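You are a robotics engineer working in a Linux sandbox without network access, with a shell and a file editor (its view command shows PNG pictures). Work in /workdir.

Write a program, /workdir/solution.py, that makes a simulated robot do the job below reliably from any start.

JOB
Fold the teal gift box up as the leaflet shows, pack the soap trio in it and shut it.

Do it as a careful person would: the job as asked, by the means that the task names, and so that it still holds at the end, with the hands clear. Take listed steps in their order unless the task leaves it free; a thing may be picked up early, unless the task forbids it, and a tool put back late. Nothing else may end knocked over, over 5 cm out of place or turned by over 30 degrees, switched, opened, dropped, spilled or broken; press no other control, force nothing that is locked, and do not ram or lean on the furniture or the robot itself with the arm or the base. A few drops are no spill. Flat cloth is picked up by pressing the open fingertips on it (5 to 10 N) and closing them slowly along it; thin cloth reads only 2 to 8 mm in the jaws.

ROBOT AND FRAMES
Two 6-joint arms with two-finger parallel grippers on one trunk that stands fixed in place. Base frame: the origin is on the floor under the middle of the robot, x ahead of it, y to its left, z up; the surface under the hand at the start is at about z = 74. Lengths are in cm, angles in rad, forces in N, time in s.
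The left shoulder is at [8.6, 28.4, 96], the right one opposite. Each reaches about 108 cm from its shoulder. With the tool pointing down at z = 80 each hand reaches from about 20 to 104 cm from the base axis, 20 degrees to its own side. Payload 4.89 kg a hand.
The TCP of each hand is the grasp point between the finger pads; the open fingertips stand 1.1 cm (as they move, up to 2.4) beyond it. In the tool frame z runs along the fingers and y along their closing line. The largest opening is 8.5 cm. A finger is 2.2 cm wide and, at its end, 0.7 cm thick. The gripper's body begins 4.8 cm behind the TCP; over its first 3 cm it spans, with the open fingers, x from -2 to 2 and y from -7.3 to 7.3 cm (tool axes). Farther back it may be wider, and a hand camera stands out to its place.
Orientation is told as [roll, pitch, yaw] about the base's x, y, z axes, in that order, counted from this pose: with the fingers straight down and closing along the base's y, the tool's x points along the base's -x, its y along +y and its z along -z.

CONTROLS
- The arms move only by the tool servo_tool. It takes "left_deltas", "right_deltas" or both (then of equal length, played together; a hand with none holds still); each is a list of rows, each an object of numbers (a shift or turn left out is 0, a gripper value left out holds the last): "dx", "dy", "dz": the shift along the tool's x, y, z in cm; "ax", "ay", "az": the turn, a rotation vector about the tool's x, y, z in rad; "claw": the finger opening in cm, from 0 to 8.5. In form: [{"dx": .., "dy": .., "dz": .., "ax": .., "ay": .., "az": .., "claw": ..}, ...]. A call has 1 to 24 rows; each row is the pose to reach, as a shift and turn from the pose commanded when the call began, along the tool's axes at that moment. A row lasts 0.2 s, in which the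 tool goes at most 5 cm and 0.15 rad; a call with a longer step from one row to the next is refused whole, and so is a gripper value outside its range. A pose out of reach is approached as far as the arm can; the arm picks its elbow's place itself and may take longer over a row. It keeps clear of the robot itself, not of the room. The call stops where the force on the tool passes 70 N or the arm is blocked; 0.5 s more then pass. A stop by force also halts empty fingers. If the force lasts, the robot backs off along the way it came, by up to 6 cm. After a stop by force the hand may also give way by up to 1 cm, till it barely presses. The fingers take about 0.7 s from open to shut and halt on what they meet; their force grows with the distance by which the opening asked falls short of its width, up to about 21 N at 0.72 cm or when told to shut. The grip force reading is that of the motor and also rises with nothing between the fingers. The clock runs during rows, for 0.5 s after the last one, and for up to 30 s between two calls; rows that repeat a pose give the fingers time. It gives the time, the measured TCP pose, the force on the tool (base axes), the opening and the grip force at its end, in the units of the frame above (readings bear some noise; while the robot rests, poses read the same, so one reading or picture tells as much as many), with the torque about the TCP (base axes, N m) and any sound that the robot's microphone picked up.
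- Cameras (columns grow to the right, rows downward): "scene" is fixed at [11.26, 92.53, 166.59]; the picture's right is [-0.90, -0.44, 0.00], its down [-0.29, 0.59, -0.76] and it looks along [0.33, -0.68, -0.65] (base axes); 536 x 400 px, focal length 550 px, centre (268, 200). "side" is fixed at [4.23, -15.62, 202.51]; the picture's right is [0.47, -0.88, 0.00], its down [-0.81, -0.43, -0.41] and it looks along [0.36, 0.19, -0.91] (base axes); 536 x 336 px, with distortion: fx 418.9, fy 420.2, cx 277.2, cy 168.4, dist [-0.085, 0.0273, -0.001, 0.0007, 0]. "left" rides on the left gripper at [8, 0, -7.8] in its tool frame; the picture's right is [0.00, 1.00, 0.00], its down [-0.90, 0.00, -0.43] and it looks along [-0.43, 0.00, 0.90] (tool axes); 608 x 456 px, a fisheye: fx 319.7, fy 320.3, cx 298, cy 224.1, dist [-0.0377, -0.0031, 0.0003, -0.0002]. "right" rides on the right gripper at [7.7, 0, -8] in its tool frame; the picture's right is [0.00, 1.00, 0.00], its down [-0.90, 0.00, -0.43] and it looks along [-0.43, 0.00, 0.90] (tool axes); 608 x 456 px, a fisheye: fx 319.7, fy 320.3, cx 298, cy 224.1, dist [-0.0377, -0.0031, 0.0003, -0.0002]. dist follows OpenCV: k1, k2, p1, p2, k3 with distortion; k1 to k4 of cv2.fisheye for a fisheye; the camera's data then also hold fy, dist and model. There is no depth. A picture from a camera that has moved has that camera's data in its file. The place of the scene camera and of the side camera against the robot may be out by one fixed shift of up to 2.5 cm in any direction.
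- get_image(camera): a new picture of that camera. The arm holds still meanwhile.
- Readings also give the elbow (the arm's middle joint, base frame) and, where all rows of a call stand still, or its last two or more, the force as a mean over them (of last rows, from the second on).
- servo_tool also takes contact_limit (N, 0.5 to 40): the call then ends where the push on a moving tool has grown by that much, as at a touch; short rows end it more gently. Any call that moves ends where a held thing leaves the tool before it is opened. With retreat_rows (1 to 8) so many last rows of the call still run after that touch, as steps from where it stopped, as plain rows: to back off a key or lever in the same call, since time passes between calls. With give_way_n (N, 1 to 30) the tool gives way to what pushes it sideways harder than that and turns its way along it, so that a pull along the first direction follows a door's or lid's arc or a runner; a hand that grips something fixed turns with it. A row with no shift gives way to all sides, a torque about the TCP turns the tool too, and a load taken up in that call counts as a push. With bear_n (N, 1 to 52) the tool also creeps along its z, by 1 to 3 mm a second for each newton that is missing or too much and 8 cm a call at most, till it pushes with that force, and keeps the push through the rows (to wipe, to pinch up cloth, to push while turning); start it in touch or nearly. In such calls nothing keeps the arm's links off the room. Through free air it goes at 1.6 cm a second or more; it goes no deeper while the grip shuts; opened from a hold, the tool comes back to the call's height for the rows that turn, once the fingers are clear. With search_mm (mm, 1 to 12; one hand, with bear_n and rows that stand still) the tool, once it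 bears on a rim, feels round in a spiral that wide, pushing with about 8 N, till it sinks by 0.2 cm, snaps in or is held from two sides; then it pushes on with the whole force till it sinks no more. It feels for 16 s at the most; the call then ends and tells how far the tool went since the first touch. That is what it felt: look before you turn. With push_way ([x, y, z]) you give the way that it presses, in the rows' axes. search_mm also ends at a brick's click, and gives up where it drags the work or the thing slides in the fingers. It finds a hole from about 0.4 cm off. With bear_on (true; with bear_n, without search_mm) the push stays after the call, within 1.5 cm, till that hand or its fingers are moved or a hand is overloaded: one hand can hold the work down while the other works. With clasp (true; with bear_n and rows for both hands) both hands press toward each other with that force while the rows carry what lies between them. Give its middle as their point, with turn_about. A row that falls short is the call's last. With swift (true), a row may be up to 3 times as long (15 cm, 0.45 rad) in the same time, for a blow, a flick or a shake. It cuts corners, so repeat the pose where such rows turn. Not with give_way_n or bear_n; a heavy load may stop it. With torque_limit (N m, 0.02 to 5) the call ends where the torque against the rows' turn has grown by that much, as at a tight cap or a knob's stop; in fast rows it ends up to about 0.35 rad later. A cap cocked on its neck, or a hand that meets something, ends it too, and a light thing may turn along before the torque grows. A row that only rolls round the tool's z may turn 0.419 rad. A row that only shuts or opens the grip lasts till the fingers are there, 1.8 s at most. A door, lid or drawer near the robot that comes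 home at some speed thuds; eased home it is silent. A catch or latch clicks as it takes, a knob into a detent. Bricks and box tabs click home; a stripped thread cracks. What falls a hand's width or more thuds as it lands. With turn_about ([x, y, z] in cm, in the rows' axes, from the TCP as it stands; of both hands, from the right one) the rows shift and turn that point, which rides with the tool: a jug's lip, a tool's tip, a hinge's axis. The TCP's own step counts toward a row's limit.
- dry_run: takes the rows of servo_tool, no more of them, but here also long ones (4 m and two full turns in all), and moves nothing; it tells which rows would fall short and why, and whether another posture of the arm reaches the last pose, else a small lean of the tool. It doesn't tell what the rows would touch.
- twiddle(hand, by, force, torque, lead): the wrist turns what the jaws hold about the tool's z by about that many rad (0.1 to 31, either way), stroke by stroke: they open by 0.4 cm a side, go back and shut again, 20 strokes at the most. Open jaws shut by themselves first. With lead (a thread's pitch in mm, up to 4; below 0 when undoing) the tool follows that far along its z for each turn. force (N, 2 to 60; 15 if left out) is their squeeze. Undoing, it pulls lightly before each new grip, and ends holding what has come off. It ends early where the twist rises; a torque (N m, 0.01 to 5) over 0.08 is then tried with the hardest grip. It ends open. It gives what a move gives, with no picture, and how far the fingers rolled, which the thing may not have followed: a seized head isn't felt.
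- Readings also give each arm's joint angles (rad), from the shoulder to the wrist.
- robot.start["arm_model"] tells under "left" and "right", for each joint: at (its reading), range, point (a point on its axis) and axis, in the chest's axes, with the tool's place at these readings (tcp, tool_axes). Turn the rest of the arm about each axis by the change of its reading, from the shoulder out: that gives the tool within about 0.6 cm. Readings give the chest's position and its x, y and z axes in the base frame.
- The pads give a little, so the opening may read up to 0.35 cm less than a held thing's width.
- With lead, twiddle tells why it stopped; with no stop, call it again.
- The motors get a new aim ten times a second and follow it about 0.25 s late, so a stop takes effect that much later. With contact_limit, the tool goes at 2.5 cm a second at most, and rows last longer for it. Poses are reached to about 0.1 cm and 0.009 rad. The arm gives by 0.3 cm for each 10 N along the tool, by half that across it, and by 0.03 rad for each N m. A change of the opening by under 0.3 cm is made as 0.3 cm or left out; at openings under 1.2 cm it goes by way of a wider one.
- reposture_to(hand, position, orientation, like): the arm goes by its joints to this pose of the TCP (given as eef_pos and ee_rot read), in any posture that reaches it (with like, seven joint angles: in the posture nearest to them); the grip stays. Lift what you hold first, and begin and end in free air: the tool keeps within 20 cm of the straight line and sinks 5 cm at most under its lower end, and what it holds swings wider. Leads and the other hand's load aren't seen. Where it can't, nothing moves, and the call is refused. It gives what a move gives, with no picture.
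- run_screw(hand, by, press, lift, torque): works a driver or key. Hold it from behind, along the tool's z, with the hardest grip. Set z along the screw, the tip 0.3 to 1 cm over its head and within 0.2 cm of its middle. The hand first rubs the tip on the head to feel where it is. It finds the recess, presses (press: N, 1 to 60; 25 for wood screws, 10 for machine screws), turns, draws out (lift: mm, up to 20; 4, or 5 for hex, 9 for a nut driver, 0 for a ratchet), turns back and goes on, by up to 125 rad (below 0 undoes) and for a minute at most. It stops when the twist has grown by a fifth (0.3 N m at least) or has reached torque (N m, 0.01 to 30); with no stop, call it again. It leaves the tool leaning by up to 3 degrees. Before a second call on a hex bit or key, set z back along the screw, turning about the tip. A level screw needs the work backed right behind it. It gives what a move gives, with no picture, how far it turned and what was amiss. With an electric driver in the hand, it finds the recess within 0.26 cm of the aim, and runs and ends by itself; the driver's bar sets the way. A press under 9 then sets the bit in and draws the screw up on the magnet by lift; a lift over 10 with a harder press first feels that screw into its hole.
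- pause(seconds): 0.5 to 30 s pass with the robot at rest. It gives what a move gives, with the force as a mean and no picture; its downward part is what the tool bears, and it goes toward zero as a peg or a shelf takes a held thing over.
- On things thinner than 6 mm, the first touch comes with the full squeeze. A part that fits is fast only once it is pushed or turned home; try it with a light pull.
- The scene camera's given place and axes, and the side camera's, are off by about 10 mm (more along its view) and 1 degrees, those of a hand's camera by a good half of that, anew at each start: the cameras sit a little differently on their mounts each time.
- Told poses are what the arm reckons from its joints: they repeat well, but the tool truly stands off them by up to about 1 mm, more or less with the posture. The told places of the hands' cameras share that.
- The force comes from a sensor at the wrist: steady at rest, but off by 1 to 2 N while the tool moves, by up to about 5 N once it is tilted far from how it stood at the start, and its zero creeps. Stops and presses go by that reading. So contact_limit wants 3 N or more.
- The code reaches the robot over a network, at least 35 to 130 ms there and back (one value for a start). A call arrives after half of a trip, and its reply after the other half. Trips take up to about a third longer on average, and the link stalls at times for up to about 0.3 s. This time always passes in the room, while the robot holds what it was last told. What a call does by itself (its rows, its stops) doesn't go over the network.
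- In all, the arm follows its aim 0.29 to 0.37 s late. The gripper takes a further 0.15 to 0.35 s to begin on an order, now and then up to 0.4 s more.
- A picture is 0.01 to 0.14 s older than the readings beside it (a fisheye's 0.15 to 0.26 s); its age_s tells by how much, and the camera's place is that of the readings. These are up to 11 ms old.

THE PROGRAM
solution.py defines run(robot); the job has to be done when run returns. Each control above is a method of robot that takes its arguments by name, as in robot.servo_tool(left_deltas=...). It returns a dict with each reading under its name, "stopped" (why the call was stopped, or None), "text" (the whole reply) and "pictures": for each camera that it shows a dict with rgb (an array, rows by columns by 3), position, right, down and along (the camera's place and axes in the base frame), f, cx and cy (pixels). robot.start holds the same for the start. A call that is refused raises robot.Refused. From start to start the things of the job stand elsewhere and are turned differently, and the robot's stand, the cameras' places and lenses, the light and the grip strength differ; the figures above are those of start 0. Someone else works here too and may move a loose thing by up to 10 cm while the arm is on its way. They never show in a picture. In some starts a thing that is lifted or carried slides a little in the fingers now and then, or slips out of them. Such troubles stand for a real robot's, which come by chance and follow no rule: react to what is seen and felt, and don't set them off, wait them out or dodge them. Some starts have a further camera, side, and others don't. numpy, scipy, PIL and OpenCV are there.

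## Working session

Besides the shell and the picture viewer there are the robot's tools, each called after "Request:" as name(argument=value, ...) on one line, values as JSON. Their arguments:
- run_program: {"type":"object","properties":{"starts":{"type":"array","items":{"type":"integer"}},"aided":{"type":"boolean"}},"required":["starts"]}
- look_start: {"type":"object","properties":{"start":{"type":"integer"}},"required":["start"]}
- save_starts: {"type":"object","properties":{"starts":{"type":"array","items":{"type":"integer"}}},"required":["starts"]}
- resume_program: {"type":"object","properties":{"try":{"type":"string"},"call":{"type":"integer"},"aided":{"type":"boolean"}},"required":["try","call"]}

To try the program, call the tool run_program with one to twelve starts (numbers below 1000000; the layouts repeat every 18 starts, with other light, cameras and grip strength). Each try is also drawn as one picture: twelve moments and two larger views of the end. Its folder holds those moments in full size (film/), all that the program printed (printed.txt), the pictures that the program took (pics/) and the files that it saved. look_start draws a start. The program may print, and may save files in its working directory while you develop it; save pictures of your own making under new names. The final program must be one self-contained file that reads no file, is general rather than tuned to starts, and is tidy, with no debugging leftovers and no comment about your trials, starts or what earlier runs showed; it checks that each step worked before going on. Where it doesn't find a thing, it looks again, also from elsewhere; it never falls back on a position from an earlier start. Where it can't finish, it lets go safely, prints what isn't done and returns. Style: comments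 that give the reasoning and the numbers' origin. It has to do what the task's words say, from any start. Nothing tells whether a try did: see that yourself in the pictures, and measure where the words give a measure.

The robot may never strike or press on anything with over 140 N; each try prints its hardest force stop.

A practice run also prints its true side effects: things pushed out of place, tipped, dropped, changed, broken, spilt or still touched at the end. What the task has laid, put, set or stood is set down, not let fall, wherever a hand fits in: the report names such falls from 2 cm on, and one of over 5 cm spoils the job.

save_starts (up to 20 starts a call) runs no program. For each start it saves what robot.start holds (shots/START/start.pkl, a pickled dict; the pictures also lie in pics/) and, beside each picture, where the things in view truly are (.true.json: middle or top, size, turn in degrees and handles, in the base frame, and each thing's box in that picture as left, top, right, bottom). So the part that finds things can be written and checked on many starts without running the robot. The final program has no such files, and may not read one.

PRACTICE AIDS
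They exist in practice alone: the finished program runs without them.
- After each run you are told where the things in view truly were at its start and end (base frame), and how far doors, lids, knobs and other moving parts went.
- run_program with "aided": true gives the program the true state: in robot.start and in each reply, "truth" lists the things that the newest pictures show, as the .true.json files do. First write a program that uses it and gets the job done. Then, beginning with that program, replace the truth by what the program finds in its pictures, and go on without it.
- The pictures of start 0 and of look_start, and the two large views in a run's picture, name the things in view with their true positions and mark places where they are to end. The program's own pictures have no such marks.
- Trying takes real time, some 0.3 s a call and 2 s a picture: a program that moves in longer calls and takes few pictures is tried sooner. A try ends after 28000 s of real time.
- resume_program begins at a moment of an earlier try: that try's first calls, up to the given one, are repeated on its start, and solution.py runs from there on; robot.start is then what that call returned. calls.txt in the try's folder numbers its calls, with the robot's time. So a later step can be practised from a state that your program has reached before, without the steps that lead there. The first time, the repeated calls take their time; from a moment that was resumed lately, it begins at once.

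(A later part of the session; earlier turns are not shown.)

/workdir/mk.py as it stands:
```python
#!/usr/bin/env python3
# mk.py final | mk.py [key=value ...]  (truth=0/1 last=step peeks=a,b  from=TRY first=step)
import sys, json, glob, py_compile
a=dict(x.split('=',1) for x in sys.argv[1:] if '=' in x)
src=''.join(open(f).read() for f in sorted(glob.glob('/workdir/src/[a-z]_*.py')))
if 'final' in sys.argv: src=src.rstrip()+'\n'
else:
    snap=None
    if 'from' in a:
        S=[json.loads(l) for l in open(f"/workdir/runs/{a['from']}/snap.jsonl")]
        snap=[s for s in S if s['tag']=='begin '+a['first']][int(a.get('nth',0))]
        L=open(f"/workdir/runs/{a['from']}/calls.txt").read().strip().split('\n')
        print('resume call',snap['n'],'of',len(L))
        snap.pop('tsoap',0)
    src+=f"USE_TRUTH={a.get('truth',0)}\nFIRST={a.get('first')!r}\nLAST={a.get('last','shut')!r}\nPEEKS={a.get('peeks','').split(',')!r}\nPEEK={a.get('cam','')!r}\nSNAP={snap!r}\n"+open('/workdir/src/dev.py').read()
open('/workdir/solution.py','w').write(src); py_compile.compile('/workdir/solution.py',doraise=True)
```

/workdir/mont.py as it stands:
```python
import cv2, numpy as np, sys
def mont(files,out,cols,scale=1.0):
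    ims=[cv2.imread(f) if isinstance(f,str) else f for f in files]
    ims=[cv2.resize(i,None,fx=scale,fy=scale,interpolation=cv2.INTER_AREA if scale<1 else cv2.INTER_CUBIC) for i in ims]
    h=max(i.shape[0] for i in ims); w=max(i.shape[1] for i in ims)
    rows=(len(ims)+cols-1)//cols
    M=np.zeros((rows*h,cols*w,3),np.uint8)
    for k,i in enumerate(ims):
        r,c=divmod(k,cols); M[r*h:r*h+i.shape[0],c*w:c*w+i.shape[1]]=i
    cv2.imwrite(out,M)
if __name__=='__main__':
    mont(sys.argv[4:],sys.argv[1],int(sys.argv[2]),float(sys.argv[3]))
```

```bash
cd /workdir && cat src/e_moves.py
```

```text
# ---------------------------------------------------------------------------------------------
# The handgrips. All ways are in the box frame and follow from the blank's measures above.

def pin(hand, spot, R, force, opening=0):
    """Presses the fingertips on flat card, so that friction holds the box against the folding."""
    p = vec(*spot, CARD) - foremost(R, -Z, opening)
    hand.travel((p + 7 * Z, R, opening))
    if hand.go((p + 0.6 * Z, R), (p + 0.6 * Z, R), step=1, contact_limit=6):
        raise Setback('something is in the way of the holding hand')
    hand.tare()
    hand.go((p + 0.05 * Z, R), step=0.3)
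    hand.bear((p + 0.05 * Z, R), force)


def pin_side_flap(hand):
    """Holds the box by its still flat inner wall, well away from the ears and the lid."""
    pin(hand, (17.9, 0), lean(90, 20, 90), 40, opening=6)


def unpin(hand, height=8):
    hand.go(hand.shift(height * Z), step=2)
    hand.tare()


def jaws(u, z, opening, inward=0, told=None, v=-1.2):
    """Jaws closing along u with their tips' middle at (u, v, z), the tool leaning inward."""
    p, R, _ = tips_at((u, v, z), turn(V, -inward) @ DOWN, opening)
    return p, R, opening if told is None else told


WALL_U = 8.975      # the middle of a finished side wall, which is three cards (1 cm) thick


def hold_wall(hand, force, v, z):
    """Takes a finished side wall between the fingers and presses it on the table."""
    hand.travel(jaws(15, 14, 3, v=v - 2), jaws(WALL_U, 9, 3, v=v))
    if hand.go(jaws(WALL_U, z, 3, v=v), step=1, contact_limit=5):
        raise Setback('the fingers did not get astride the side wall')
    hand.tare()
    hand.go(*[jaws(WALL_U, z, 1, told=0, v=v)] * 4)
    hand.bear(jaws(WALL_U, z - 0.35, 1, told=0, v=v), force, rows=5)


def leave_wall(hand):
    p, R = hand.position, hand.aim[1]
    hand.go(*[(p, R)] * 2, *[(p, R, 3)] * 3, ((*p[:2], 10), R), ((20, -5, 18), R, 0))
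    hand.tare()


def scoop(hand, edge, inward, force, length, R):
    """Raises a flat flap by its cut edge, as with a fingernail; gives where that edge was.

    No finger gets under 2.8 mm card. So its upright side is pressed against the edge until the
    friction there outweighs the crease, and then goes up along the edge's arc about the crease."""
    toe = foremost(R, -Z) + HALF_FINGER * inward
    edge, table = vec(*edge, 0), None
    for _ in range(3):
        p = edge - 0.8 * inward - toe
        hand.go((p + 6 * Z, R, 0))
        hand.tare()
        if hand.go((p + 0.5 * Z, R), (p + 0.5 * Z, R), step=1, contact_limit=6):
            raise Setback('something is in the way of the scooping finger')
        hand.tare()
        if table is None:
            if not hand.go((p - 0.5 * Z, R), step=0.1, contact_limit=3):
                raise Setback('no table beside the edge')
            table = hand.position[2]
        p[2] = table - 0.12     # a few N on the table, so that the finger cannot ride up the edge
        hand.go((p, R), (p + 0.7 * inward, R), step=0.3)
        p += 0.7 * inward
        for _ in range(8):
            push = -hand.force @ inward - 0.4 * max(hand.force[2], 0)   # less the table's friction
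            if push > force - 2:
                break
            p += inward * np.clip((force - push) * 0.025, 0.06, 0.35)
            hand.go((p, R))
        touched = hand.position + toe
        p[2] = table
        hand.go(*[(p + length * ((1 - cos_sin(a)[0]) * inward + cos_sin(a)[1] * Z)
                   + min(0.1, 0.008 * a) * inward, R) for a in range(4, 45, 4)], step=0.5)
        if -hand.force @ inward > 2:    # the flap now leans on the finger
            return touched
        hand.go(hand.shift(2 * Z))
        force += 3
    raise Setback('the flap would not come up')


def bend_front_wall(worker, holder, now, top):
    # The holder's rubber pads, not its finger backs, must bear on the floor: they grip better.
    pin(holder, (0, 4), lean(100, 35, 100), 45)
    worker.rig.confirm(worker)
    worker.travel(((10, -13, 10), DOWN, 0))
    crease, R = FRONT_V, lean(0, 20, 90)    # leaning away from the holder
    if now < 25:
        crease = scoop(worker, (2.7, FRONT_V - WALL), V, 20, WALL, DOWN)[1] + WALL
    else:
        worker.travel(tips_at((2.7, crease - 8, 1.5), R))
    toe = foremost(R, -Z) + HALF_FINGER * V

    def at(angle, radius=4.2, slack=0.0):
        c, s = cos_sin(angle)
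        return vec(2.7, crease + slack - radius * c - 0.14 * s, 0.14 + radius * s - 0.14 * c) - toe, R

    ways = [at(70, 3.2, -0.6), at(90, 3.6), at(110, 4.0)] + [at(a) for a in np.linspace(125, top, 5)]
    worker.go(*ways, step=0.7)
    worker.rig.wait(10)
    worker.go(*ways[-2::-1], ((4, -12, 7), R), ((16, -10, 14), R), step=1.5)
    unpin(holder)


def raise_tuck(worker, holder):
    """Stands the tuck flap up: it is the only handle by which the lid can be lifted."""
    pin(holder, (1, 16), lean(80, 35, 80), 45)
    worker.rig.confirm(worker)
    worker.travel(((16, 22, 14), DOWN, 0))
    crease = scoop(worker, (2, END_V), -V, 20, END_V - TUCK_V, DOWN)[1] - (END_V - TUCK_V)
    worker.go(*[tips_at((2, crease + v + HALF_FINGER, 3.1), DOWN) for v in (1.8, -1.3)], step=0.7)
    worker.rig.wait(3)
    worker.go(((2, crease + 5, 7), DOWN), ((14, 22, 14), DOWN))
    unpin(holder, 9)


def bend_back_wall(worker, holder, top):
    """Swings lid and back wall up by the tuck flap, then presses the wall on from behind."""
    rig, crease = worker.rig, vec(0, BACK_V, 0.14)

    def handle(angle, pull=0.25):
        # The tuck's crease moves on its arc, pulled a little outward to keep the lid straight.
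        c, s = cos_sin(angle)
        R = turn(U, max(0, angle - 85) / 2) @ ACROSS
        return crease + (TUCK_V - BACK_V + pull) * vec(0, c, s) - 2.96 * R[:, 2], R

    def behind(angle, above=0.0):
        c, s = cos_sin(angle)
        R = lean(90, 28, 135)
        return crease + (3, 4.3 * c + 0.14 * s, 4.3 * s - 0.14 * c + above) - foremost(R, -Z), R, 0

    pin(holder, (3, -2), lean(0, 35, 80), 35)
    rig.confirm(worker)
    grip = vec(0, TUCK_V, 3.1)
    worker.travel((grip + (0, 0.4, 9), ACROSS, 8.5))
    if worker.go((grip + 0.4 * V, ACROSS), step=1, contact_limit=6):
        raise Setback('the fingers did not get astride the tuck flap')
    worker.go((grip + 0.2 * V, ACROSS, 6), (grip + 0.1 * V, ACROSS, 4), (grip, ACROSS, 2),
              *[(grip, ACROSS, 0)] * 3)
    worker.go(*[handle(a) for a in range(5, 86, 5)], step=1.5)
    rig.wait(3)
    # Near 50 degrees the crease is slack, so the holder can change over to the side flap, out of
    # the lid's way.
    worker.go(*[handle(a, 0.1) for a in range(75, 44, -10)])
    unpin(holder, 7)
    holder.travel(((15, -2, 10),))
    pin_side_flap(holder)
    worker.go(*[handle(a) for a in range(50, 131, 5)], handle(135, 0), step=1.5)
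    # Pulling farther would only bend the lid's crease. The wall itself is pressed from here on.
    unpin(holder, 6)
    holder.travel(((18, 6, 13), behind(0)[1], 0), (behind(135)[0] + (6, 5, 8),), behind(135, 1.5))
    holder.go(behind(133), step=0.5)
    for angle in np.linspace(140, top, 3):
        rig.move({holder: [behind(angle + 0.7 * (angle - 138))], worker: [handle(angle - 3, 0.1)]},
                 step=4.9)
    rig.wait(10)
    rig.move({holder: [behind(135)], worker: [handle(135, 0.1)]}, step=4.9)
    holder.travel(behind(135, 2), (behind(135)[0] + (8, 6, 9),), ((24, 4, 16),))
    worker.go(*[handle(a, 0.1) for a in range(130, 89, -10)])
    worker.open(8.5)
    worker.travel(worker.shift(7 * Z), worker.shift(vec(20, 0, 7)))


def bend_ear(hand, end, top):
    """Sweeps a fingertip round an ear's upright crease; end is -1 at the front, 1 at the back."""
    ways = []
    for angle in (-50, -20, 10, 40, 70, 100, 130, top):
        c, s = cos_sin(angle)
        along, outside = vec(c, -end * s, 0), vec(s, end * c, 0)
        # At the back the tool leans away from the upright lid and its wing.
        toward = np.interp(angle, (0, 90, 170), (120, 75, 0))
        R = DOWN if end < 0 else lean(toward, np.interp(angle, (0, 90, 170), (42, 35, 25)), toward)
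        radius = np.interp(angle, (0, 60, 120), (3.9, 3.6, 3.4))
        finger = HALF_FINGER * abs(R[:, 0] @ outside) + 1.2 * abs(R[:, 1] @ outside) + CARD / 2
        ways.append(tips_at(vec(EAR_U, 5.7 * end, 1.6) + radius * along + finger * outside, R))
    p, R, _ = ways[0]
    hand.travel((p - 9 * R[:, 2] + (2, 2 * end, 0), R, 0), (p + 0.7 * end * V, R))
    hand.go(*ways, step=1.2)
    hand.rig.wait(3)
    p, R, _ = ways[-1]
    p = p - (1.5, 2.2 * end, 0)
    hand.travel((p, R), (p - 8 * R[:, 2], R), (p - 8 * R[:, 2] + (13, 0, 1), R))


def nudge_front_wall(hand, angle):
    p = vec(3, FRONT_V - 0.14 - HALF_FINGER - 4.2 / math.tan(math.radians(angle)), 4.2)
    hand.travel(tips_at(p + (0, -4, 6), DOWN), tips_at(p - 4 * V, DOWN))
    hand.go(tips_at(p, DOWN), step=0.6)
    hand.travel(tips_at(p - 3 * V, DOWN), tips_at(p + (14, -3, 6), DOWN))


def nudge_back_wall(hand, angle):
    R = lean(135, 40, 135)
    p = vec(6, BACK_V + 0.14 + 11 / math.tan(math.radians(angle)), 11) - foremost(R, -V)
    hand.travel((p + (13, 5, 2), R, 0), (p + 5 * V, R))
    hand.go((p, R), step=0.8)
    hand.travel((p + 3 * V, R), (p + (14, 3, 2), R))


def roll_side_wall(hand):
    """Stands a side wall up, rolls its inner half over the ears and presses the tabs home."""
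    hand.travel(((24, 0, 14), ACROSS, 0))
    off = scoop(hand, (END_U, -0.3), -U, 14, 5.4, ACROSS)[0] - END_U + 0.15

    def middle(u, z, opening, inward=0, told=None):
        return jaws(u + off, z, opening, inward, told)

    def outer_tip(u, z, opening, inward=0, told=None):
        c, s = cos_sin(inward)
        return middle(u - opening / 2 * c, z - opening / 2 * s, opening, inward, told)

    def on_outer_wall(angle):
        c, s = cos_sin(angle)
        return middle(OUTER_U + 4.1 * c - 0.14 * s + 1.1, 0.2 + 4.1 * s + 0.14 * c, 2.2)

    def lifted(angle):
        c, s = cos_sin(angle)
        return middle(OUTER_U - 0.1 + WALL * c, 0.6 + WALL * s, 0.3, 15, 0)

    # Pushing the flap over bends its three creases by chance shares.
    hand.go(*[tips_at((u + off + HALF_FINGER, -1.5, z), ACROSS)
              for u, z in ((17.2, 3.6), (15.3, 5.9), (13, 7.7), (10, 8.4), (7.5, 8))], step=1)
    hand.travel(*[tips_at((u, -1.5, z), ACROSS) for u, z in ((13.1, 10), (15.1, 13))],
                middle(13.8, 12.5, 7))
    # The narrow top strip needs a crease of its own. The jaws take the flap between them, lay the
    # outer wall back on the table, and the outer finger rolls the strip up round the inner one.
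    hand.go(middle(13.8, 5.5, 7), middle(13.4, 5, 2.2), *map(on_outer_wall, (50, 35, 20, 8)),
            outer_tip(15.5, 0.15, 2.2), step=1)
    for way in (outer_tip(14.95, 0.1, 2.2), outer_tip(14.85, 0.33, 2.2, 6),
                outer_tip(14.6, 0.58, 2.2, 13), *[middle(13.85, 0.4, 0.3, 13, 0)] * 2):
        hand.go(way, step=0.15)
        if np.linalg.norm(hand.force) > 45:
            raise Setback('the top strip jammed')
    hand.rig.wait(5)
    hand.go(lifted(15), lifted(30), step=1)
    hand.open(4)
    hand.travel(hand.shift(-3 * hand.aim[1][:, 2]), middle(14, 10.5, 4), middle(21, 10, 5, -20),
                outer_tip(22, 3, 5, -35))
    # The leaning open jaws form a V: one finger stands the wall up, the other turns the inner
    # wall down, and then they close on both.
    hand.go(*[outer_tip(*way) for way in (
        (16, 3.2, 5, -35), (13, 3.5, 5, -35), (11, 3.7, 5, -35), (9.5, 3.8, 5, -35))], step=0.8)
    for way in ((9.5, 3.8, 4.7, -17), (9.5, 3.6, 4.4), (9.5, 2, 3.6), (9.5, 1.6, 2.7),
                (9.5, 1.6, 1.7), (9.5, 1.6, 0.95, 0, 0)):
        hand.go(outer_tip(*way), step=0.8)
        if np.linalg.norm(hand.force) > 45:
            raise Setback('the inner wall jammed')
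    hand.open(3)
    hand.travel(hand.shift(6 * Z), middle(8.8, 7.5, 0))
    hand.go(middle(8.8, 5.8, 0), step=0.8)
    hand.go(middle(8.8, 4.9, 0), step=0.15)     # 0.7 cm into the wall's top: about 20 N
    hand.travel(middle(8.8, 9, 0))


def on_lid(lid, u, along, inside=0.0):
    """A point by the lid, which stands at an angle (0 upright, 90 shut) on the back wall."""
    c, s = cos_sin(lid)
    return vec(u, BACK_V - along * s - inside * c, WALL + 0.14 + along * c - inside * s)


LID = TUCK_V - LID_V


def open_lid(hand, top):
    """Bends the lid back, so that the gripper fits over the floor with the soap."""
    def at(lid, clear=0.0):
        return tips_at(on_lid(lid, 5, 12.5, 0.14) - (1.2 + clear) * V, DOWN)

    hand.travel(((9, -1, 20), DOWN, 0), at(0, 2))
    hand.go(*map(at, np.linspace(0, top, 6)), step=1.5)
    hand.rig.wait(3)
    hand.travel(at(top / 2, 1), at(top / 2, 4), ((22, 0, 22), DOWN))


def bend_tuck(hand, lid, tuck, top):
    """Grips the tuck flap from above and turns it about its crease, the lid leaning back."""
    def at(lid, tuck, opening=0):
        c, s = cos_sin(tuck)
        return tips_at(on_lid(lid, 2, LID + 1.2 * c, 1.2 * s), turn(U, lid + tuck) @ ACROSS, opening)

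    def path(*corners):
        return [at(*p) for a, b in zip(corners, corners[1:]) for p in np.linspace(a, b, 7)[1:]]

    p, R, _ = at(lid, tuck, 7)
    hand.travel((p - 7 * R[:, 2], R, 7), (p, R))
    hand.go(at(lid, tuck, 3), *[at(lid, tuck)] * 4)
    hand.go(*path((lid, tuck), (-45, max(tuck, 40)), (-48, 80), (-48, top)), step=1.5)
    hand.rig.wait(5)
    # The lid is left about upright, where its wings can be reached from the sides.
    hand.go(*path((-48, top), (-10, 80)), at(12, 62), at(-5, 70), step=1.5)
    hand.go(*[at(-5, 70, 5)] * 3)
    hand.travel(hand.shift(-7 * hand.aim[1][:, 2]), ((16, 0, 26), ACROSS))


def bend_wing(hand, lid, gap):
    """Sweeps a wing from behind round its crease, till it is gap cm from the lid's inside."""
    R = turn(U, lid) @ lean(0, 60, 90)
    ways = [tips_at(on_lid(lid, u, 5.3, inside), R) for u, inside in (
        (16, -4), (11.4, -3.5), (11.4, -1), (10.9, 2), (8.3, 3.8), (5.9, 3.5), (5.1, 2), (5, gap))]
    hand.travel((ways[0][0] - 6 * R[:, 2] + 4 * Z, R, 0), *ways[:2])
    hand.go(*ways[2:], step=1.2)
    hand.rig.wait(5)
    p = tips_at(on_lid(lid, 5, 5.3, 6.7), R)[0]
    hand.travel((p, R), (p - 10 * R[:, 2], R))


def shut_lid(hand, lid):
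    """Takes lid and tuck between the open jaws, bends the tuck in and carries both home."""
    def at(lid, tuck, tilt=0.0, wider=0.0, from_tuck=False, sink=0.0):
        # One fingertip lies on the lid and one on the tuck, each 2.8 cm from their crease.
        c, s = cos_sin(tuck)
        back = on_lid(lid, 0, LID - 2.8, -0.14)
        front = on_lid(lid, 0, LID + 2.8 * c + 0.14 * s, 2.8 * s - 0.14 * c)
        line = back - front
        opening = np.linalg.norm(line) + wider
        pitch = turn(U, math.degrees(math.atan2(line[2], line[1])) + tilt)
        half = pitch @ V * opening / 2
        return tips_at((front + half if from_tuck else back - half) - sink * Z, pitch @ ACROSS, opening)

    p, R, opening = at(lid, 60, 20, from_tuck=True)
    hand.travel((p + (8, 0, 8), ACROSS, opening), (p + (0, 2, 5), R), (p + (0, 0.7, 2), R))
    # At 112 degrees the tuck's edge passes inside the front wall as the lid comes down.
    for way in ((p, R), at(lid + 7, 85, 8, from_tuck=True, sink=0.15),
                at(lid + 10, 100, sink=0.15), at(lid + 13, 112, sink=0.15)):
        hand.go(way, step=1)
    hand.go(*[at(a, 112, sink=0.15) for a in (15, 25, 35, 45, 53, 60, 66, 72) if a > lid + 13], step=0.7)
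    # The front finger swings clear of the front wall, and the other presses the lid home.
    hand.go(at(75, 105, -20, 0.6), at(78, 105, -40, 2),
            *[at(a, 105, 37.5 - a, 2) for a in (82, 86, 89, 91, 93)], step=0.5)
    hand.rig.wait(6)
    hand.go(hand.shift(0.5 * Z), hand.shift(2 * Z), step=0.5)
    hand.travel(hand.shift(8 * Z))
```

```bash
cd /workdir && cat src/f_job.py
```

```text
# ---------------------------------------------------------------------------------------------
# The job

class Job(Rig):
    def __init__(self, robot):
        super().__init__(robot)
        self.left, self.right = self.hands['left'], self.hands['right']
        self.mounts = {name: np.zeros(6) for name in HANDS}
        self.box = {**dict.fromkeys(NAMES[1:], 0.0), 'x': 55.0, 'y': 10.0, 'yaw': -90.0}
        self.soap, self.views, self.span = None, [], None
        self.loose = set()      # the creases that are bent but not locked

    # Looking

    def picture(self, hand):
        self.wait(0.5)      # a fisheye's picture is up to 0.26 s old
        picture = self.call('get_image', camera=hand.name)['pictures'][hand.name]
        return View(hand.name, picture, self.mounts[hand.name])

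    def pictures(self, way):
        self.travel({self.left: [way], self.right: [way]})
        return [self.picture(self.left), self.picture(self.right)]

    def box_frame(self):
        self.set_frame(*[self.box[k] for k in POSE])

    def survey(self):
        """Finds the flat blank from above, over one stretch of the table after the other."""
        for x in (38, 62, 80, 50):
            for y in (0, None):
                self.set_frame(*((x, y) if y is not None else (self.box['x'], self.box['y'] / 2)), -90)
                self.views = self.pictures(((22, 0, 32), DOWN, 0))
                self.box = search(self.views, {**self.box, 'x': x + 10, 'y': 10}, 50, 180)
                if agreement(self.views, refine(self.views, self.box, reaches=(16, 8))) < 0.15:
                    break
            else:
                self.box = refine(self.views, self.box, reaches=(16, 8, 4, 2, 2),
                                  mounts=list(self.mounts.values()))
                if agreement(self.views, self.box) > 0.75:
                    self.note_soap()
                    self.span = table_span(self.views, self.box, self.soap, 0)
                    return
        raise Setback('the flat box is not to be seen')

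    def note_soap(self):
        seen = [s for s in map(find_soap, self.views) if s]
        self.soap = max(seen, key=lambda s: s[3], default=None)

    def calibrate(self):
        """Views of the flat blank with the hands turned three ways tell the cameras' errors."""
        self.box_frame()
        views = [view for way in (((16, 6, 20), ACROSS, 0), ((12, -2, 16), lean(45, 25, 80), 0), HOME)
                 for view in self.pictures(way)]
        self.box = refine(views, search(views, self.box, 12, 30), reaches=(16, 8, 4, 2, 2),
                          mounts=list(self.mounts.values()))
        return agreement(views, self.box) > 0.85

    def look(self, expected={}):
        """Looks at the box from both sides; expected holds the angles that a step aimed at."""
        self.views = self.pictures(HOME)
        self.loose |= set(expected)
        self.box = estimate(self.views, self.box, expected, self.loose)
        self.box_frame()
        self.note_soap()

    def confirm(self, hand):
        """With the box pinned, the free hand checks that it still lies where it was seen."""
        view = self.picture(hand)
        box = refine([view], self.box, reaches=(4, 2, 2))
        if agreement([view], box) < 0.4:
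            raise Setback('the box has been moved')
        self.box = box
        self.box_frame()

    # Making room

    def slide(self, x, y, tolerance=1.0):
        """Drags the flat parts with a fingertip of each hand till the lid points straight ahead."""
        spots = [vec(*s, 0) for s in ((-12, 0), (12, 0), (-17, -2), (17, -2))]
        if self.box['back'] < 10 and self.box['tuck'] < 10 and self.box['front'] < 10:
            spots += [vec(*s, 0) for s in ((0, -3), (0, 20), (-5, 16), (5, 16))]
        for _ in range(8):
            here, yaw = vec(self.box['x'], self.box['y'], 0), self.box['yaw']
            way, spin = vec(x, y, 0) - here, wrap(-90 - yaw)
            if abs(way[0]) < tolerance and abs(way[1]) < 2 and abs(spin) < 3:
                return
            # The card lags behind the fingertips by about a sixth of their way.
            way, spin = 1.12 * way, np.clip(1.12 * spin, -45, 45)
            pairs = [(a, b) for a in spots for b in spots if 22 < np.linalg.norm(a - b) < 30]
            across = turn(Z, yaw + spin / 2)[1]     # side by side, the arms keep out of each other's way
            pair = max(pairs, key=lambda p: across @ (p[0] - p[1]) / np.linalg.norm(p[0] - p[1]))
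            self.set_frame(*here[:2], -90)

            def at(hand, share, height):
                spot = pair[hand is self.right]
                p = turn(Z, yaw + share * spin) @ spot + share * way + (CARD + height) * Z
                return tips_at(p @ hand.axes, DOWN)

            def both(*stations):
                return {hand: [at(hand, *s) for s in stations] for hand in (self.left, self.right)}

            self.travel(both((0, 10)))
            self.move(both((0, 0.6), (0, 0.6)), step=1, contact_limit=6)
            for hand in self.hands.values():
                hand.tare()
            self.move(both(*[(0, 0)] * 4), bear_n=8)
            count = int(max(abs(spin) / 2.5, np.linalg.norm(way) / 0.8, 2))
            depth = np.mean([h.aim[0][2] - at(h, 0, 0)[0][2] for h in self.hands.values()])
            self.move(both(*[(k / count, depth) for k in range(1, count + 1)]), bear_n=8)
            self.travel({hand: [hand.shift(10 * Z)] for hand in self.hands.values()})
            self.box.update(zip(POSE, (*(here + way / 1.15)[:2], yaw + spin / 1.15)))
            self.set_frame(self.box['x'], self.box['y'], -90)
            self.views = self.pictures(HOME)
            self.box = estimate(self.views, self.box, {}, self.loose)
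            self.note_soap()
        raise Setback('the box would not slide to its working place')

    def place_for(self, in_front, behind):
        """Where the box has so much table in front of and behind its middle, and is in reach."""
        near, far = self.span
        # An upright hand reaches 92 cm from its arm's foot, and needs 31 cm to work freely. A box
        # that lies far off is moved toward the right arm, which does the work behind it.
        x = max(near + in_front, min(far - behind, 86 - behind, max(near + 17, 38)))
        return x, -np.clip(x - 52, 0, 10)

    def grip_soap(self):
        """Takes the soap across its middle and lifts it just clear of the table."""
        hand, camera = self.right, -135     # the camera's side is chosen within the wrist's range
        for _ in range(5):
            if not self.soap:
                raise Setback('the soap is not to be seen')
            x, y, yaw, _ = self.soap
            self.set_frame(x, y, camera + wrap(yaw - camera, 180))
            hand.travel(((0, 0, 15), ACROSS, 8.5))
            self.soap = find_soap(self.picture(hand))
            if not self.soap or self.soap[3] < 0.85 or math.dist(self.soap[:2], (x, y)) > 2:
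                continue
            self.set_frame(*self.soap[:2], camera + wrap(self.soap[2] - camera, 180))
            hand.travel(((0, 0, 7), ACROSS))
            if not hand.go(((0, 0, 3), ACROSS), step=1, contact_limit=4):
                hand.open(0)
                if abs(hand.read('width') - SOAP[1]) < 0.5:
                    hand.go(hand.shift(1.2 * Z), step=0.6)
                    return
                hand.open(8.5)
            hand.travel(hand.shift(12 * Z))
        raise Setback('the soap could not be gripped')

    def park_soap(self, x, y):
        """Sets the soap down to the right of the box's working place, out of the fingers' way."""
        hand = self.right
        self.grip_soap()
        self.set_frame(x + 3, y - 29.5, -90)
        hand.go(((0, 0, 4.2), DOWN), step=1.5, swing=0.08)
        hand.go(((0, 0, 2.7), DOWN), step=0.2, contact_limit=4)
        hand.open(8.5)
        hand.travel(hand.shift(12 * Z))
        self.soap = find_soap(self.picture(hand))

    def pack_soap(self):
        hand = self.right
        self.grip_soap()
        self.box_frame()
        hand.go(((20, -0.6, 4.2), ACROSS), step=1.5, swing=0.08)
        hand.go(((18, -0.6, 9.7), ACROSS), ((0, -0.6, 9.7), ACROSS), step=2)
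        hand.go(((0, -0.4, 4), ACROSS), step=1, contact_limit=5)
        hand.go(((0, -0.4, 2.8), ACROSS), step=0.15, contact_limit=4)
        hand.go(*[(hand.position, ACROSS, 6.3)] * 4)
        hand.travel(hand.shift(8 * Z), ((12, -3, 20), ACROSS))

    # The leaflet's steps

    def prepare(self):
        self.survey()
        x, y = self.place_for(12.5, 31.5)
        self.park_soap(x, y)
        self.slide(x, y)
        self.calibrate()
        self.look()

    def front_wall(self):
        bend_front_wall(self.right, self.left, self.box['front'], 155)
        self.look({'front': 90, 'left front ear': -18, 'right front ear': -18})

    def tuck_handle(self):
        self.slide(*self.place_for(4.5, 31.5), tolerance=2)
        self.box_frame()
        raise_tuck(self.right, self.left)
        self.look({'tuck': 70})

    def back_wall(self):
        bend_back_wall(self.right, self.left, 152)
        self.look({'back': 88, 'lid': 0, 'tuck': 5, 'left back ear': -16, 'right back ear': -16})

    def ears(self, name):
        worker, holder = self.hands[name], self.hands[OTHER[name]]
        pin_side_flap(holder)
        self.confirm(worker)
        for end in (1, -1):
            bend_ear(worker, end, 160)
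        unpin(holder)
        self.look({f'{name} back ear': 90, f'{name} front ear': 90, 'front': 86, 'back': 86})

    def square_walls(self):
        nudge_front_wall(self.right, 89)
        nudge_back_wall(self.right, 88)
        self.look({'front': 88, 'back': 88})

    def side_wall(self, name):
        worker, holder = self.hands[name], self.hands[OTHER[name]]
        finished = self.box[f'{holder.name} inner'] > 60
        if finished:
            hold_wall(holder, 30, -1.2, 1)
        else:
            pin(holder, (3, -1), lean(40, 26, 70), 30)
        self.confirm(worker)
        roll_side_wall(worker)
        worker.travel(HOME)
        leave_wall(holder) if finished else unpin(holder, 9)
        self.look({f'{name} outer': 90, f'{name} top': 90, f'{name} inner': 90})

    def with_wall_held(self, name, action):
        worker, holder = self.hands[name], self.hands[OTHER[name]]
        hold_wall(holder, 20, -3.2, 3.3)
        self.confirm(worker)
        action(worker)
        worker.travel(HOME)
        leave_wall(holder)

    def lid_back(self):
        self.with_wall_held('right', lambda hand: open_lid(hand, -45))
        self.look({'lid': -20})

    def soap_in(self):
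        self.pack_soap()
        self.look()

    def tuck(self):
        self.with_wall_held('right', lambda hand: bend_tuck(hand, self.box['lid'], self.box['tuck'], 120))
        self.look({'lid': -5, 'tuck': 70})

    def wing(self, name):
        self.with_wall_held(name, lambda hand: bend_wing(hand, self.box['lid'], 0.2))
        self.look({f'{name} wing': 100, 'lid': -5, 'tuck': 62})

    def shut(self):
        shut_lid(self.right, self.box['lid'])
        self.look({'lid': 90, 'tuck': 90})

    def steps(self):
        return [('prepare', self.prepare), ('front', self.front_wall), ('handle', self.tuck_handle),
                ('back', self.back_wall), ('right ears', lambda: self.ears('right')),
                ('left ears', lambda: self.ears('left')), ('square', self.square_walls),
                ('right wall', lambda: self.side_wall('right')), ('left wall', lambda: self.side_wall('left')),
                ('lid back', self.lid_back), ('soap', self.soap_in), ('tuck', self.tuck),
                ('right wing', lambda: self.wing('right')), ('left wing', lambda: self.wing('left')),
                ('shut', self.shut)]
```

```bash
cd /workdir && ls runs | tail -5 && ./mk.py truth=1 from=058_start1 first=soap && cat vt.py t.py
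```

```text
056_start17
056_start6
056_start7
057_start1
058_start1
resume call 328 of 332
# offline vision test helpers
import json, glob, os, time, numpy as np, cv2
exec(''.join(open(f'/workdir/src/{f}.py').read() for f in ('a_head','b_model','c_see')))
from cam import load, ortho
from mont import mont
np.set_printoptions(suppress=True,precision=2,linewidth=200)
def V_(f,mounts):
    c=load(f); h='left' if 'left' in os.path.basename(f) else 'right'
    for k in ('position','right','down','along'): c[k]=np.array(c[k])
    return View(h,c,mounts[h])
FLAT={**dict.fromkeys(NAMES[1:],0.),'x':55.,'y':10.,'yaw':-90.}
def draw(v,state,scale=2,panels=None):
    im=cv2.resize(np.ascontiguousarray(v.picture['rgb'][:,:,::-1]),None,fx=scale,fy=scale,interpolation=cv2.INTER_CUBIC)
    e=Edges(v,state); f=e.find(2)
    for p,k in zip(e.pixels,f): cv2.circle(im,tuple(np.int32(np.round(((p+.5)*scale-.5)*16)).tolist()),20,(0,255,0) if k else (0,0,255),-1,cv2.LINE_AA,4)
    return im
def looks(d,tag='look'):
    """snapshots of a try with the files of their last pictures"""
    S=[json.loads(l) for l in open(d+'/snap.jsonl')]
    calls=[l for l in open(d+'/calls.txt').read().strip().split('\n') if l[:1].isdigit()]
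    fs=sorted((f for f in glob.glob(d+'/pics/*.png') if not os.path.basename(f).startswith('000')),key=lambda f:int(os.path.basename(f).split('_')[0]))
    out=[]; step=''
    for s in S:
        if s['tag'].startswith('begin'): step=s['tag'][6:]
        if s['tag']!=tag: continue
        k=s['npic'] if 'npic' in s else sum('get_image' in l for l in calls[:s['n']])
        s['files']=fs[k-s.get('nviews',2):k]; s['step']=step; s['mounts']={h:np.array(m) for h,m in s['mounts'].items()}; out.append(s)
    return out
def short(k): return k if ' ' not in k else k[0].upper()+''.join(w[0] for w in k.split()[1:])
def fmt(s): return '(%.2f %.2f %.1f) '%(s['x'],s['y'],s['yaw'])+' '.join(f'{short(k)}={s[k]:.0f}' for k in NAMES[1:] if abs(s[k])>1.5)
from vt import *
L=looks('runs/058_start1'); loose=set(); prev=None; rng=np.random.default_rng(0)
for i,s in enumerate(L):
    vs=[V_(f,s['mounts']) for f in s['files']]; ex=dict(s['expected'])
    if s['step']=='front': ex.update({'left front ear':-18,'right front ear':-18})
    if s['step']=='back': ex.update({'left back ear':-16,'right back ear':-16})
    loose|=set(ex); before=prev or s['before']
    t=time.time(); st=estimate(vs,before,ex,loose); t=time.time()-t
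    print(s['step'],'\n  T',fmt(s['truth']),'\n  E',fmt(st),'%.2f %.1fs'%(agreement(vs,st),t))
    a=rng.uniform(0,6.3); b={**before,'x':before['x']+10*np.cos(a),'y':before['y']+10*np.sin(a),'yaw':before['yaw']+rng.uniform(-25,25)}
    m=estimate(vs,b,ex,loose); print('  M',fmt(m),'%.2f'%agreement(vs,m))
    if i: 
        m=estimate(pv,before,ex,loose); print('  N',fmt(m),'%.2f'%agreement(pv,m))
    if 'wall' in s['step']:
        h=s['step'].split()[0]; lock={f'{h} {k}':90 for k in ('outer','top','inner','front ear','back ear')}; st.update(lock); loose-=set(lock)
    prev=st; pv=vs
```

Request:
resume_program(try="058_start1", call=328, aided=true)

```text
start 1: the program ran to its end; ended at 796 s after 79 calls; force stops 1, the hardest at 72 N; side effects: soap box lid is still touched; soap box flap is still touched; picture: runs/059_start1/film.png
truly, at the start (base frame, cm): teal gift box middle [39.3, 22.1, 74.1], turned -88.0 degrees; soap trio middle [49.3, -8.7, 75.4], turned -147.0 degrees; teal gift box inside top [39.7, 22.1, 74.3], turned -88.0 degrees; teal gift box right lid wing middle [56.1, 12.5, 74.1], turned to 0.0 degrees (shut 90.0, open 0.0); teal gift box right back ear middle [47.8, 10.9, 74.1], turned to 0.0 degrees (shut 90.0, open 0.0); leaflet middle [81.5, 4.7, 87.3], turned -91.0 degrees; teal gift box left lid wing middle [55.5, 32.7, 74.1], turned to 0.0 degrees (shut 90.0, open 0.0); teal gift box left back ear middle [47.1, 33.8, 74.1], turned to 0.0 degrees (shut 90.0, open 0.0); teal gift box left inner wall middle [38.8, 40.0, 74.1], turned to 0.0 degrees (shut 90.0, open 0.0); teal gift box right inner wall middle [39.8, 4.2, 74.1], turned to 0.0 degrees (shut 90.0, open 0.0); teal gift box right wall top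 middle [39.7, 7.2, 74.1], turned to 0.0 degrees (shut 90.0, open 0.0); teal gift box left wall top middle [38.8, 37.1, 74.1], turned to 0.0 degrees (shut 90.0, open 0.0); teal gift box right outer wall middle [39.6, 10.1, 74.1], turned to -0.0 degrees (shut 90.0, open 0.0); teal gift box left outer wall middle [38.9, 34.1, 74.1], turned to -0.0 degrees (shut 90.0, open 0.0); teal gift box lid middle [55.7, 22.6, 74.1], turned to -0.0 degrees (shut 90.0, open 0.0); teal gift box back wall middle [47.6, 22.4, 74.1], turned to -0.0 degrees (shut 90.0, open 0.0)
truly, at the end (base frame, cm): teal gift box middle [35.6, 0.5, 74.2], turned -92.0 degrees; soap trio middle [36.9, 0.9, 75.7], turned -90.0 degrees; teal gift box lid middle [38.8, 0.4, 84.4], turned to 23.5 degrees (shut 90.0, open 0.0); teal gift box tuck flap middle [34.7, 0.5, 88.0], turned to 101.0 degrees (shut 90.0, open 0.0); teal gift box left lid wing middle [37.3, 8.3, 83.7], turned to 101.1 degrees (shut 90.0, open 0.0); teal gift box back wall middle [41.2, 0.3, 76.8], turned to 91.5 degrees (shut 90.0, open 0.0); teal gift box right lid wing middle [36.9, -8.5, 83.8], turned to 67.2 degrees (shut 90.0, open 0.0); teal gift box front wall middle [30.0, 0.7, 76.8], turned to 89.5 degrees (shut 90.0, open 0.0); teal gift box left wall top middle [35.9, 9.5, 79.4], turned to 93.9 degrees (shut 90.0, open 0.0); teal gift box right wall top middle [35.3, -8.5, 79.4], turned to 95.0 degrees (shut 90.0, open 0.0); teal gift box left inner wall middle [35.9, 9.2, 76.8], turned to 86.5 degrees (shut 90.0, open 0.0); teal gift box right inner wall middle [35.3, -8.2, 76.8], turned to 85.4 degrees (shut 90.0, open 0.0); teal gift box left outer wall middle [36.0, 9.9, 76.8], turned to 89.5 degrees (shut 90.0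, open 0.0); teal gift box left back ear middle [39.1, 9.4, 76.6], turned to 89.5 degrees (shut 90.0, open 0.0); teal gift box right outer wall middle [35.3, -8.8, 76.8], turned to 89.5 degrees (shut 90.0, open 0.0); teal gift box left front ear middle [32.7, 9.6, 76.7], turned to 89.5 degrees (shut 90.0, open 0.0)
truly, parts that move: teal gift box right lid wing turns from 90 (shut) to 0 (open) degrees: 0 at the start, 0 to 107.5 on the way, 67.2 at the end; teal gift box right back ear turns from 90 (shut) to 0 (open) degrees: 0 at the start, -35.4 to 153.6 on the way, 89.5 at the end; teal gift box left lid wing turns from 90 (shut) to 0 (open) degrees: 0 at the start, 0 to 172 on the way, 101.1 at the end; teal gift box left back ear turns from 90 (shut) to 0 (open) degrees: 0 at the start, -35.4 to 156.9 on the way, 89.5 at the end; teal gift box left inner wall turns from 90 (shut) to 0 (open) degrees: 0 at the start, -8.4 to 108.7 on the way, 86.5 at the end; teal gift box right inner wall turns from 90 (shut) to 0 (open) degrees: 0 at the start, -9.7 to 108.5 on the way, 85.4 at the end; teal gift box right wall top turns from 90 (shut) to 0 (open) degrees: 0 at the start, -0.3 to 113.6 on the way, 95 at the end; teal gift box left wall top turns from 90 (shut) to 0 (open) degrees: 0 at the start, -0.3 to 112.6 on the way, 93.9 at the end
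FAILED shut Setback('stopped in row 13 (right hand): the force on the tool passed its limit at 72 N (the readings are from after the stop); the commanded pose is now the measured one')
```

```bash
cd /workdir && cat runs/059_start1/log.txt | cut -c1-230
```

```text
==== soap
  [1] grip_soap:1073 r p=[ 0.06 -0.08 14.93] F=[-0.4 -0.2  0.8] w=8.48  
  [4] grip_soap:1078 r p=[-0.05  0.03  6.99] F=[ 0.  -0.1 -0.2] w=8.48  
  [5] grip_soap:1079 r p=[-0.01  0.02  2.99] F=[-0.2  0.2  0.9] w=8.48  
  [6] grip_soap:1080 r p=[0.03 0.01 3.02] F=[-0.2  0.5  0.8] w=5.4  
  [7] grip_soap:1082 r p=[ 0.04 -0.    4.19] F=[ 0.4  0.1 -2.2] w=5.4  
  [8] pack_soap:1103 r p=[19.99 -0.53  4.23] F=[ 0.2 -0.5 -2.4] w=5.4  
  [9] pack_soap:1104 r p=[ 0.02 -0.58  9.71] F=[ 0.3 -0.4 -1.8] w=5.4  
  [10] pack_soap:1105 r p=[ 0.01 -0.35  4.  ] F=[-0.1 -0.8 -1.8] w=5.4  
  [11] pack_soap:1106 r p=[-0.01 -0.33  3.37] F=[ 0.1 -0.2 -1.5] w=5.4  stopped in row 8 (right hand): the force on the tool changed by as much as was asked; the 
  [12] pack_soap:1107 r p=[-0.03 -0.34  3.35] F=[-0.1 -1.8  2.2] w=6.33  
  [13] pack_soap:1108 r p=[11.99 -2.96 19.95] F=[-0.3 -0.3 -0.1] w=6.36  
  [14] pictures:960 l p=[21.97 -3.   23.03] F=[-0.2 -0.1  0.7] w=0.0 r p=[22.01 -2.93 22.97] F=[ 0.1  0.6 -0.5] w=0.0  
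[18] t=660 SEEN  (40.59 -0.00 -91.2) front=91 back=90 lid=-18 tuck=2 Lfe=90 Lbe=90 Lo=90 Lt=92 Li=89 Rfe=90 Rbe=90 Ro=90 Rt=95 Ri=86 agree 0.80 soap [40.37  1.34 88.88  0.92]
      TRUTH  (40.50 0.10 -91.2) front=91 back=90 lid=-18 tuck=-5 Lfe=90 Lbe=90 Lo=90 Lt=92 Li=89 Rfe=90 Rbe=90 Ro=90 Rt=95 Ri=86 tilt 0 soap ([40.2, 0.3, 75.7], -91.0)
==== tuck
  [19] hold_wall:635 l p=[ 8.98 -3.18 11.29] F=[-0.2  0.9 -0.1] w=3.0  
  [20] hold_wall:636 l p=[ 8.98 -3.1   5.74] F=[ 0.3 -1.1 -0.1] w=3.0  
  [21] hold_wall:639 l p=[ 8.94 -3.25  5.72] F=[-0.2 -1.1  2.7] w=0.96  
  [22] hold_wall:640 l p=[ 8.92 -3.24  5.7 ] F=[ 2.2 -4.2 18.8] w=0.96  
[24] confirm (40.63 -0.12 -91.4) fr truth (40.54 0.00 -90.9) fro
  [25] bend_tuck:890 r p=[ 1.99 10.15 18.6 ] F=[ 0.7 -0.5  0.2] w=7.0  
  [26] bend_tuck:891 r p=[ 1.97 10.51 19.12] F=[ 0.4 -0.4 -0.3] w=0.32  
  [27] bend_tuck:892 r p=[ 1.96 10.42 14.09] F=[-3.3  3.1  5.1] w=0.32  
  [29] bend_tuck:895 r p=[ 2.06  3.29 17.91] F=[2.  1.5 2.1] w=0.28  
  [30] bend_tuck:896 r p=[ 1.96  3.61 17.76] F=[-1.   1.9  1.3] w=4.96  
  [31] bend_tuck:897 r p=[15.98 -0.04 26.04] F=[ 0.  -0.3  0.4] w=4.96  
  [32] with_wall_held:1166 r p=[22.   -2.98 22.93] F=[-0.6  0.2 -0.4] w=0.0  
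  [33] leave_wall:645 l p=[20.07 -5.07 17.64] F=[-0.7  0.1 -0.1] w=0.0  
  [34] pictures:960 l p=[21.98 -2.94 23.01] F=[ 0.8 -0.1 -0.4] w=0.0 r p=[21.96 -2.94 23.03] F=[0.1 0.  0. ] w=0.0  
[38] t=705 SEEN  (40.62 -0.16 -91.2) front=90 back=93 lid=-12 tuck=71 Lfe=90 Lbe=90 Lo=90 Lt=92 Li=89 Rfe=90 Rbe=90 Ro=90 Rt=95 Ri=86 agree 0.82 soap [40.38  1.03 88.67  0.94]
      TRUTH  (40.53 -0.03 -91.5) front=89 back=89 lid=-19 tuck=69 Lfe=90 Lbe=90 Lo=90 Lt=93 Li=88 Rfe=90 Rbe=90 Ro=90 Rt=95 Ri=86 tilt 0 soap ([40.3, 0.2, 75.7], -91.0)
==== right wing
  [39] hold_wall:635 l p=[ 8.97 -3.26 11.35] F=[-0.1  0.2  0.7] w=3.0  
  [40] hold_wall:636 l p=[ 8.97 -3.14  5.68] F=[ 0.1 -0.3  0.1] w=3.0  
  [41] hold_wall:639 l p=[ 8.99 -3.23  5.67] F=[-0.8  0.9 -0.2] w=0.96  
  [42] hold_wall:640 l p=[ 8.94 -3.22  5.66] F=[ 2.2 -3.9 20. ] w=0.96  
[44] confirm (40.76 -0.10 -92.2) fr truth (40.56 -0.03 -91.5) fr
  [45] bend_wing:905 r p=[13.45 10.94 10.39] F=[ 2.2  2.  -2.3] w=0.0  
  [46] bend_wing:906 r p=[ 7.52  7.79 11.82] F=[13.7  2.   6.8] w=0.0  
  [48] bend_wing:909 r p=[15.7   3.16 18.44] F=[-0.5 -0.3  0.3] w=0.0  
  [49] with_wall_held:1166 r p=[22.05 -2.95 23.04] F=[-1.7 -1.7  1.4] w=0.0  
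  [50] leave_wall:645 l p=[20.18 -5.08 17.55] F=[-0.4  0.3 -0.8] w=0.0  
  [51] pictures:960 l p=[22.02 -3.03 23.03] F=[0.5 0.1 0.4] w=0.0 r p=[21.98 -3.02 23.  ] F=[-0.   0.3  0.4] w=0.0  
[55] t=740 SEEN  (40.93 -0.06 -90.5) front=90 back=90 lid=-8 tuck=58 Lfe=90 Lbe=90 Lo=90 Lt=93 Li=88 Rfe=90 Rbe=90 Rw=68 Ro=90 Rt=95 Ri=86 agree 0.86 soap [40.84  1.16 90.32  0.93]
      TRUTH  (40.80 0.07 -90.6) front=90 back=91 lid=-8 tuck=55 Lfe=90 Lbe=90 Lo=90 Lt=94 Li=86 Rfe=90 Rbe=90 Rw=68 Ro=90 Rt=95 Ri=86 tilt 0 soap ([40.8, 0.5, 75.7], -90.0)
==== left wing
  [56] hold_wall:635 r p=[ 8.95 -3.17 11.32] F=[ 0.  -0.7  0.5] w=3.0  
  [57] hold_wall:636 r p=[ 9.   -3.17  5.68] F=[0.1 0.7 0.2] w=3.0  
  [58] hold_wall:639 r p=[ 9.   -3.18  5.67] F=[ 0.3 -0.5  0.1] w=0.96  
  [59] hold_wall:640 r p=[ 8.98 -3.17  5.67] F=[ 4.1 -5.6 21.4] w=0.96  
[61] confirm (41.07 -0.00 -90.1) fr truth (40.82 0.15 -90.6) fro
  [62] bend_wing:905 l p=[13.41  9.94 11.32] F=[1.5 0.2 0.9] w=0.0  
  [63] bend_wing:906 l p=[ 7.04  6.32 11.87] F=[-0.2 -2.9  0.5] w=0.0  
  [65] bend_wing:909 l p=[15.7   0.53 17.74] F=[-0.9  0.   0. ] w=0.0  
  [66] with_wall_held:1166 l p=[22.07 -2.94 23.05] F=[-0.2 -0.4 -1.2] w=0.0  
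  [67] leave_wall:645 r p=[20.05 -5.16 17.79] F=[-0.6 -0.3 -0.5] w=0.0  
  [68] pictures:960 l p=[21.95 -2.97 23.  ] F=[-0.1 -0.1  0.3] w=0.0 r p=[21.99 -2.91 23.07] F=[ 0.9  0.3 -0.6] w=0.0  
[72] t=774 SEEN  (40.93 0.02 -90.9) front=91 back=87 lid=-5 tuck=56 Lfe=90 Lbe=90 Lw=100 Lo=90 Lt=94 Li=86 Rfe=90 Rbe=90 Rw=68 Ro=90 Rt=95 Ri=86 agree 0.86 soap [40.87  1.47 90.78  0.94]
      TRUTH  (40.87 0.20 -90.9) front=90 back=90 lid=-7 tuck=55 Lfe=90 Lbe=90 Lw=101 Lo=90 Lt=94 Li=86 Rfe=90 Rbe=90 Rw=66 Ro=90 Rt=95 Ri=86 tilt 0 soap ([40.8, 0.6, 75.7], -90.0)
==== shut
  [73] shut_lid:926 r p=[-0.05  8.71 19.68] F=[ 0.7 -0.8  0.2] w=5.0  
  [74] shut_lid:930 r p=[-0.    8.15 17.77] F=[-0.2  1.1  0.6] w=5.0  
  [75] shut_lid:930 r p=[ 0.05  6.   17.04] F=[-0.7  1.   1.5] w=4.32  
  [76] shut_lid:930 r p=[ 0.06  5.24 16.53] F=[0.6 0.3 3.3] w=3.88  
  [77] shut_lid:930 r p=[ 0.01  4.56 16.35] F=[-0.7 -0.   4.3] w=3.4  
  [78] shut_lid:931 r p=[-0.16 -4.1  10.87] F=[-0.2 21.5 53.5] w=6.0  
  [79] shut_lid:933 r p=[-0.28 -4.46 10.49] F=[0.3 4.5 8.4] w=6.33  stopped in row 13 (right hand): the force on the tool passed its limit at 72 N (the readin
'+n); f()
                                                          ~^^
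  File "solution.py", line 1186, in shut
    shut_lid(self.right, self.box['lid'])
    ~~~~~~~~^^^^^^^^^^^^^^^^^^^^^^^^^^^^^
  File "solution.py", line 933, in shut_lid
    hand.go(at(75, 105, -20, 0.6), at(78, 105, -40, 2),
    ~~~~~~~^^^^^^^^^^^^^^^^^^^^^^^^^^^^^^^^^^^^^^^^^^^^
            *[at(a, 105, 37.5 - a, 2) for a in (82, 86, 89, 91, 93)], step=0.5)
            ^^^^^^^^^^^^^^^^^^^^^^^^^^^^^^^^^^^^^^^^^^^^^^^^^^^^^^^^^^^^^^^^^^^
  File "solution.py", line 511, in go
    return self.rig.move({self: ways}, **options)
           ~~~~~~~~~~~~~^^^^^^^^^^^^^^^^^^^^^^^^^
  File "solution.py", line 579, in move
    raise Setback(stopped)
<run_path>.Setback: stopped in row 13 (right hand): the force on the tool passed its limit at 72 N (the readings are from after the stop); the commanded pose is now the measured one
```

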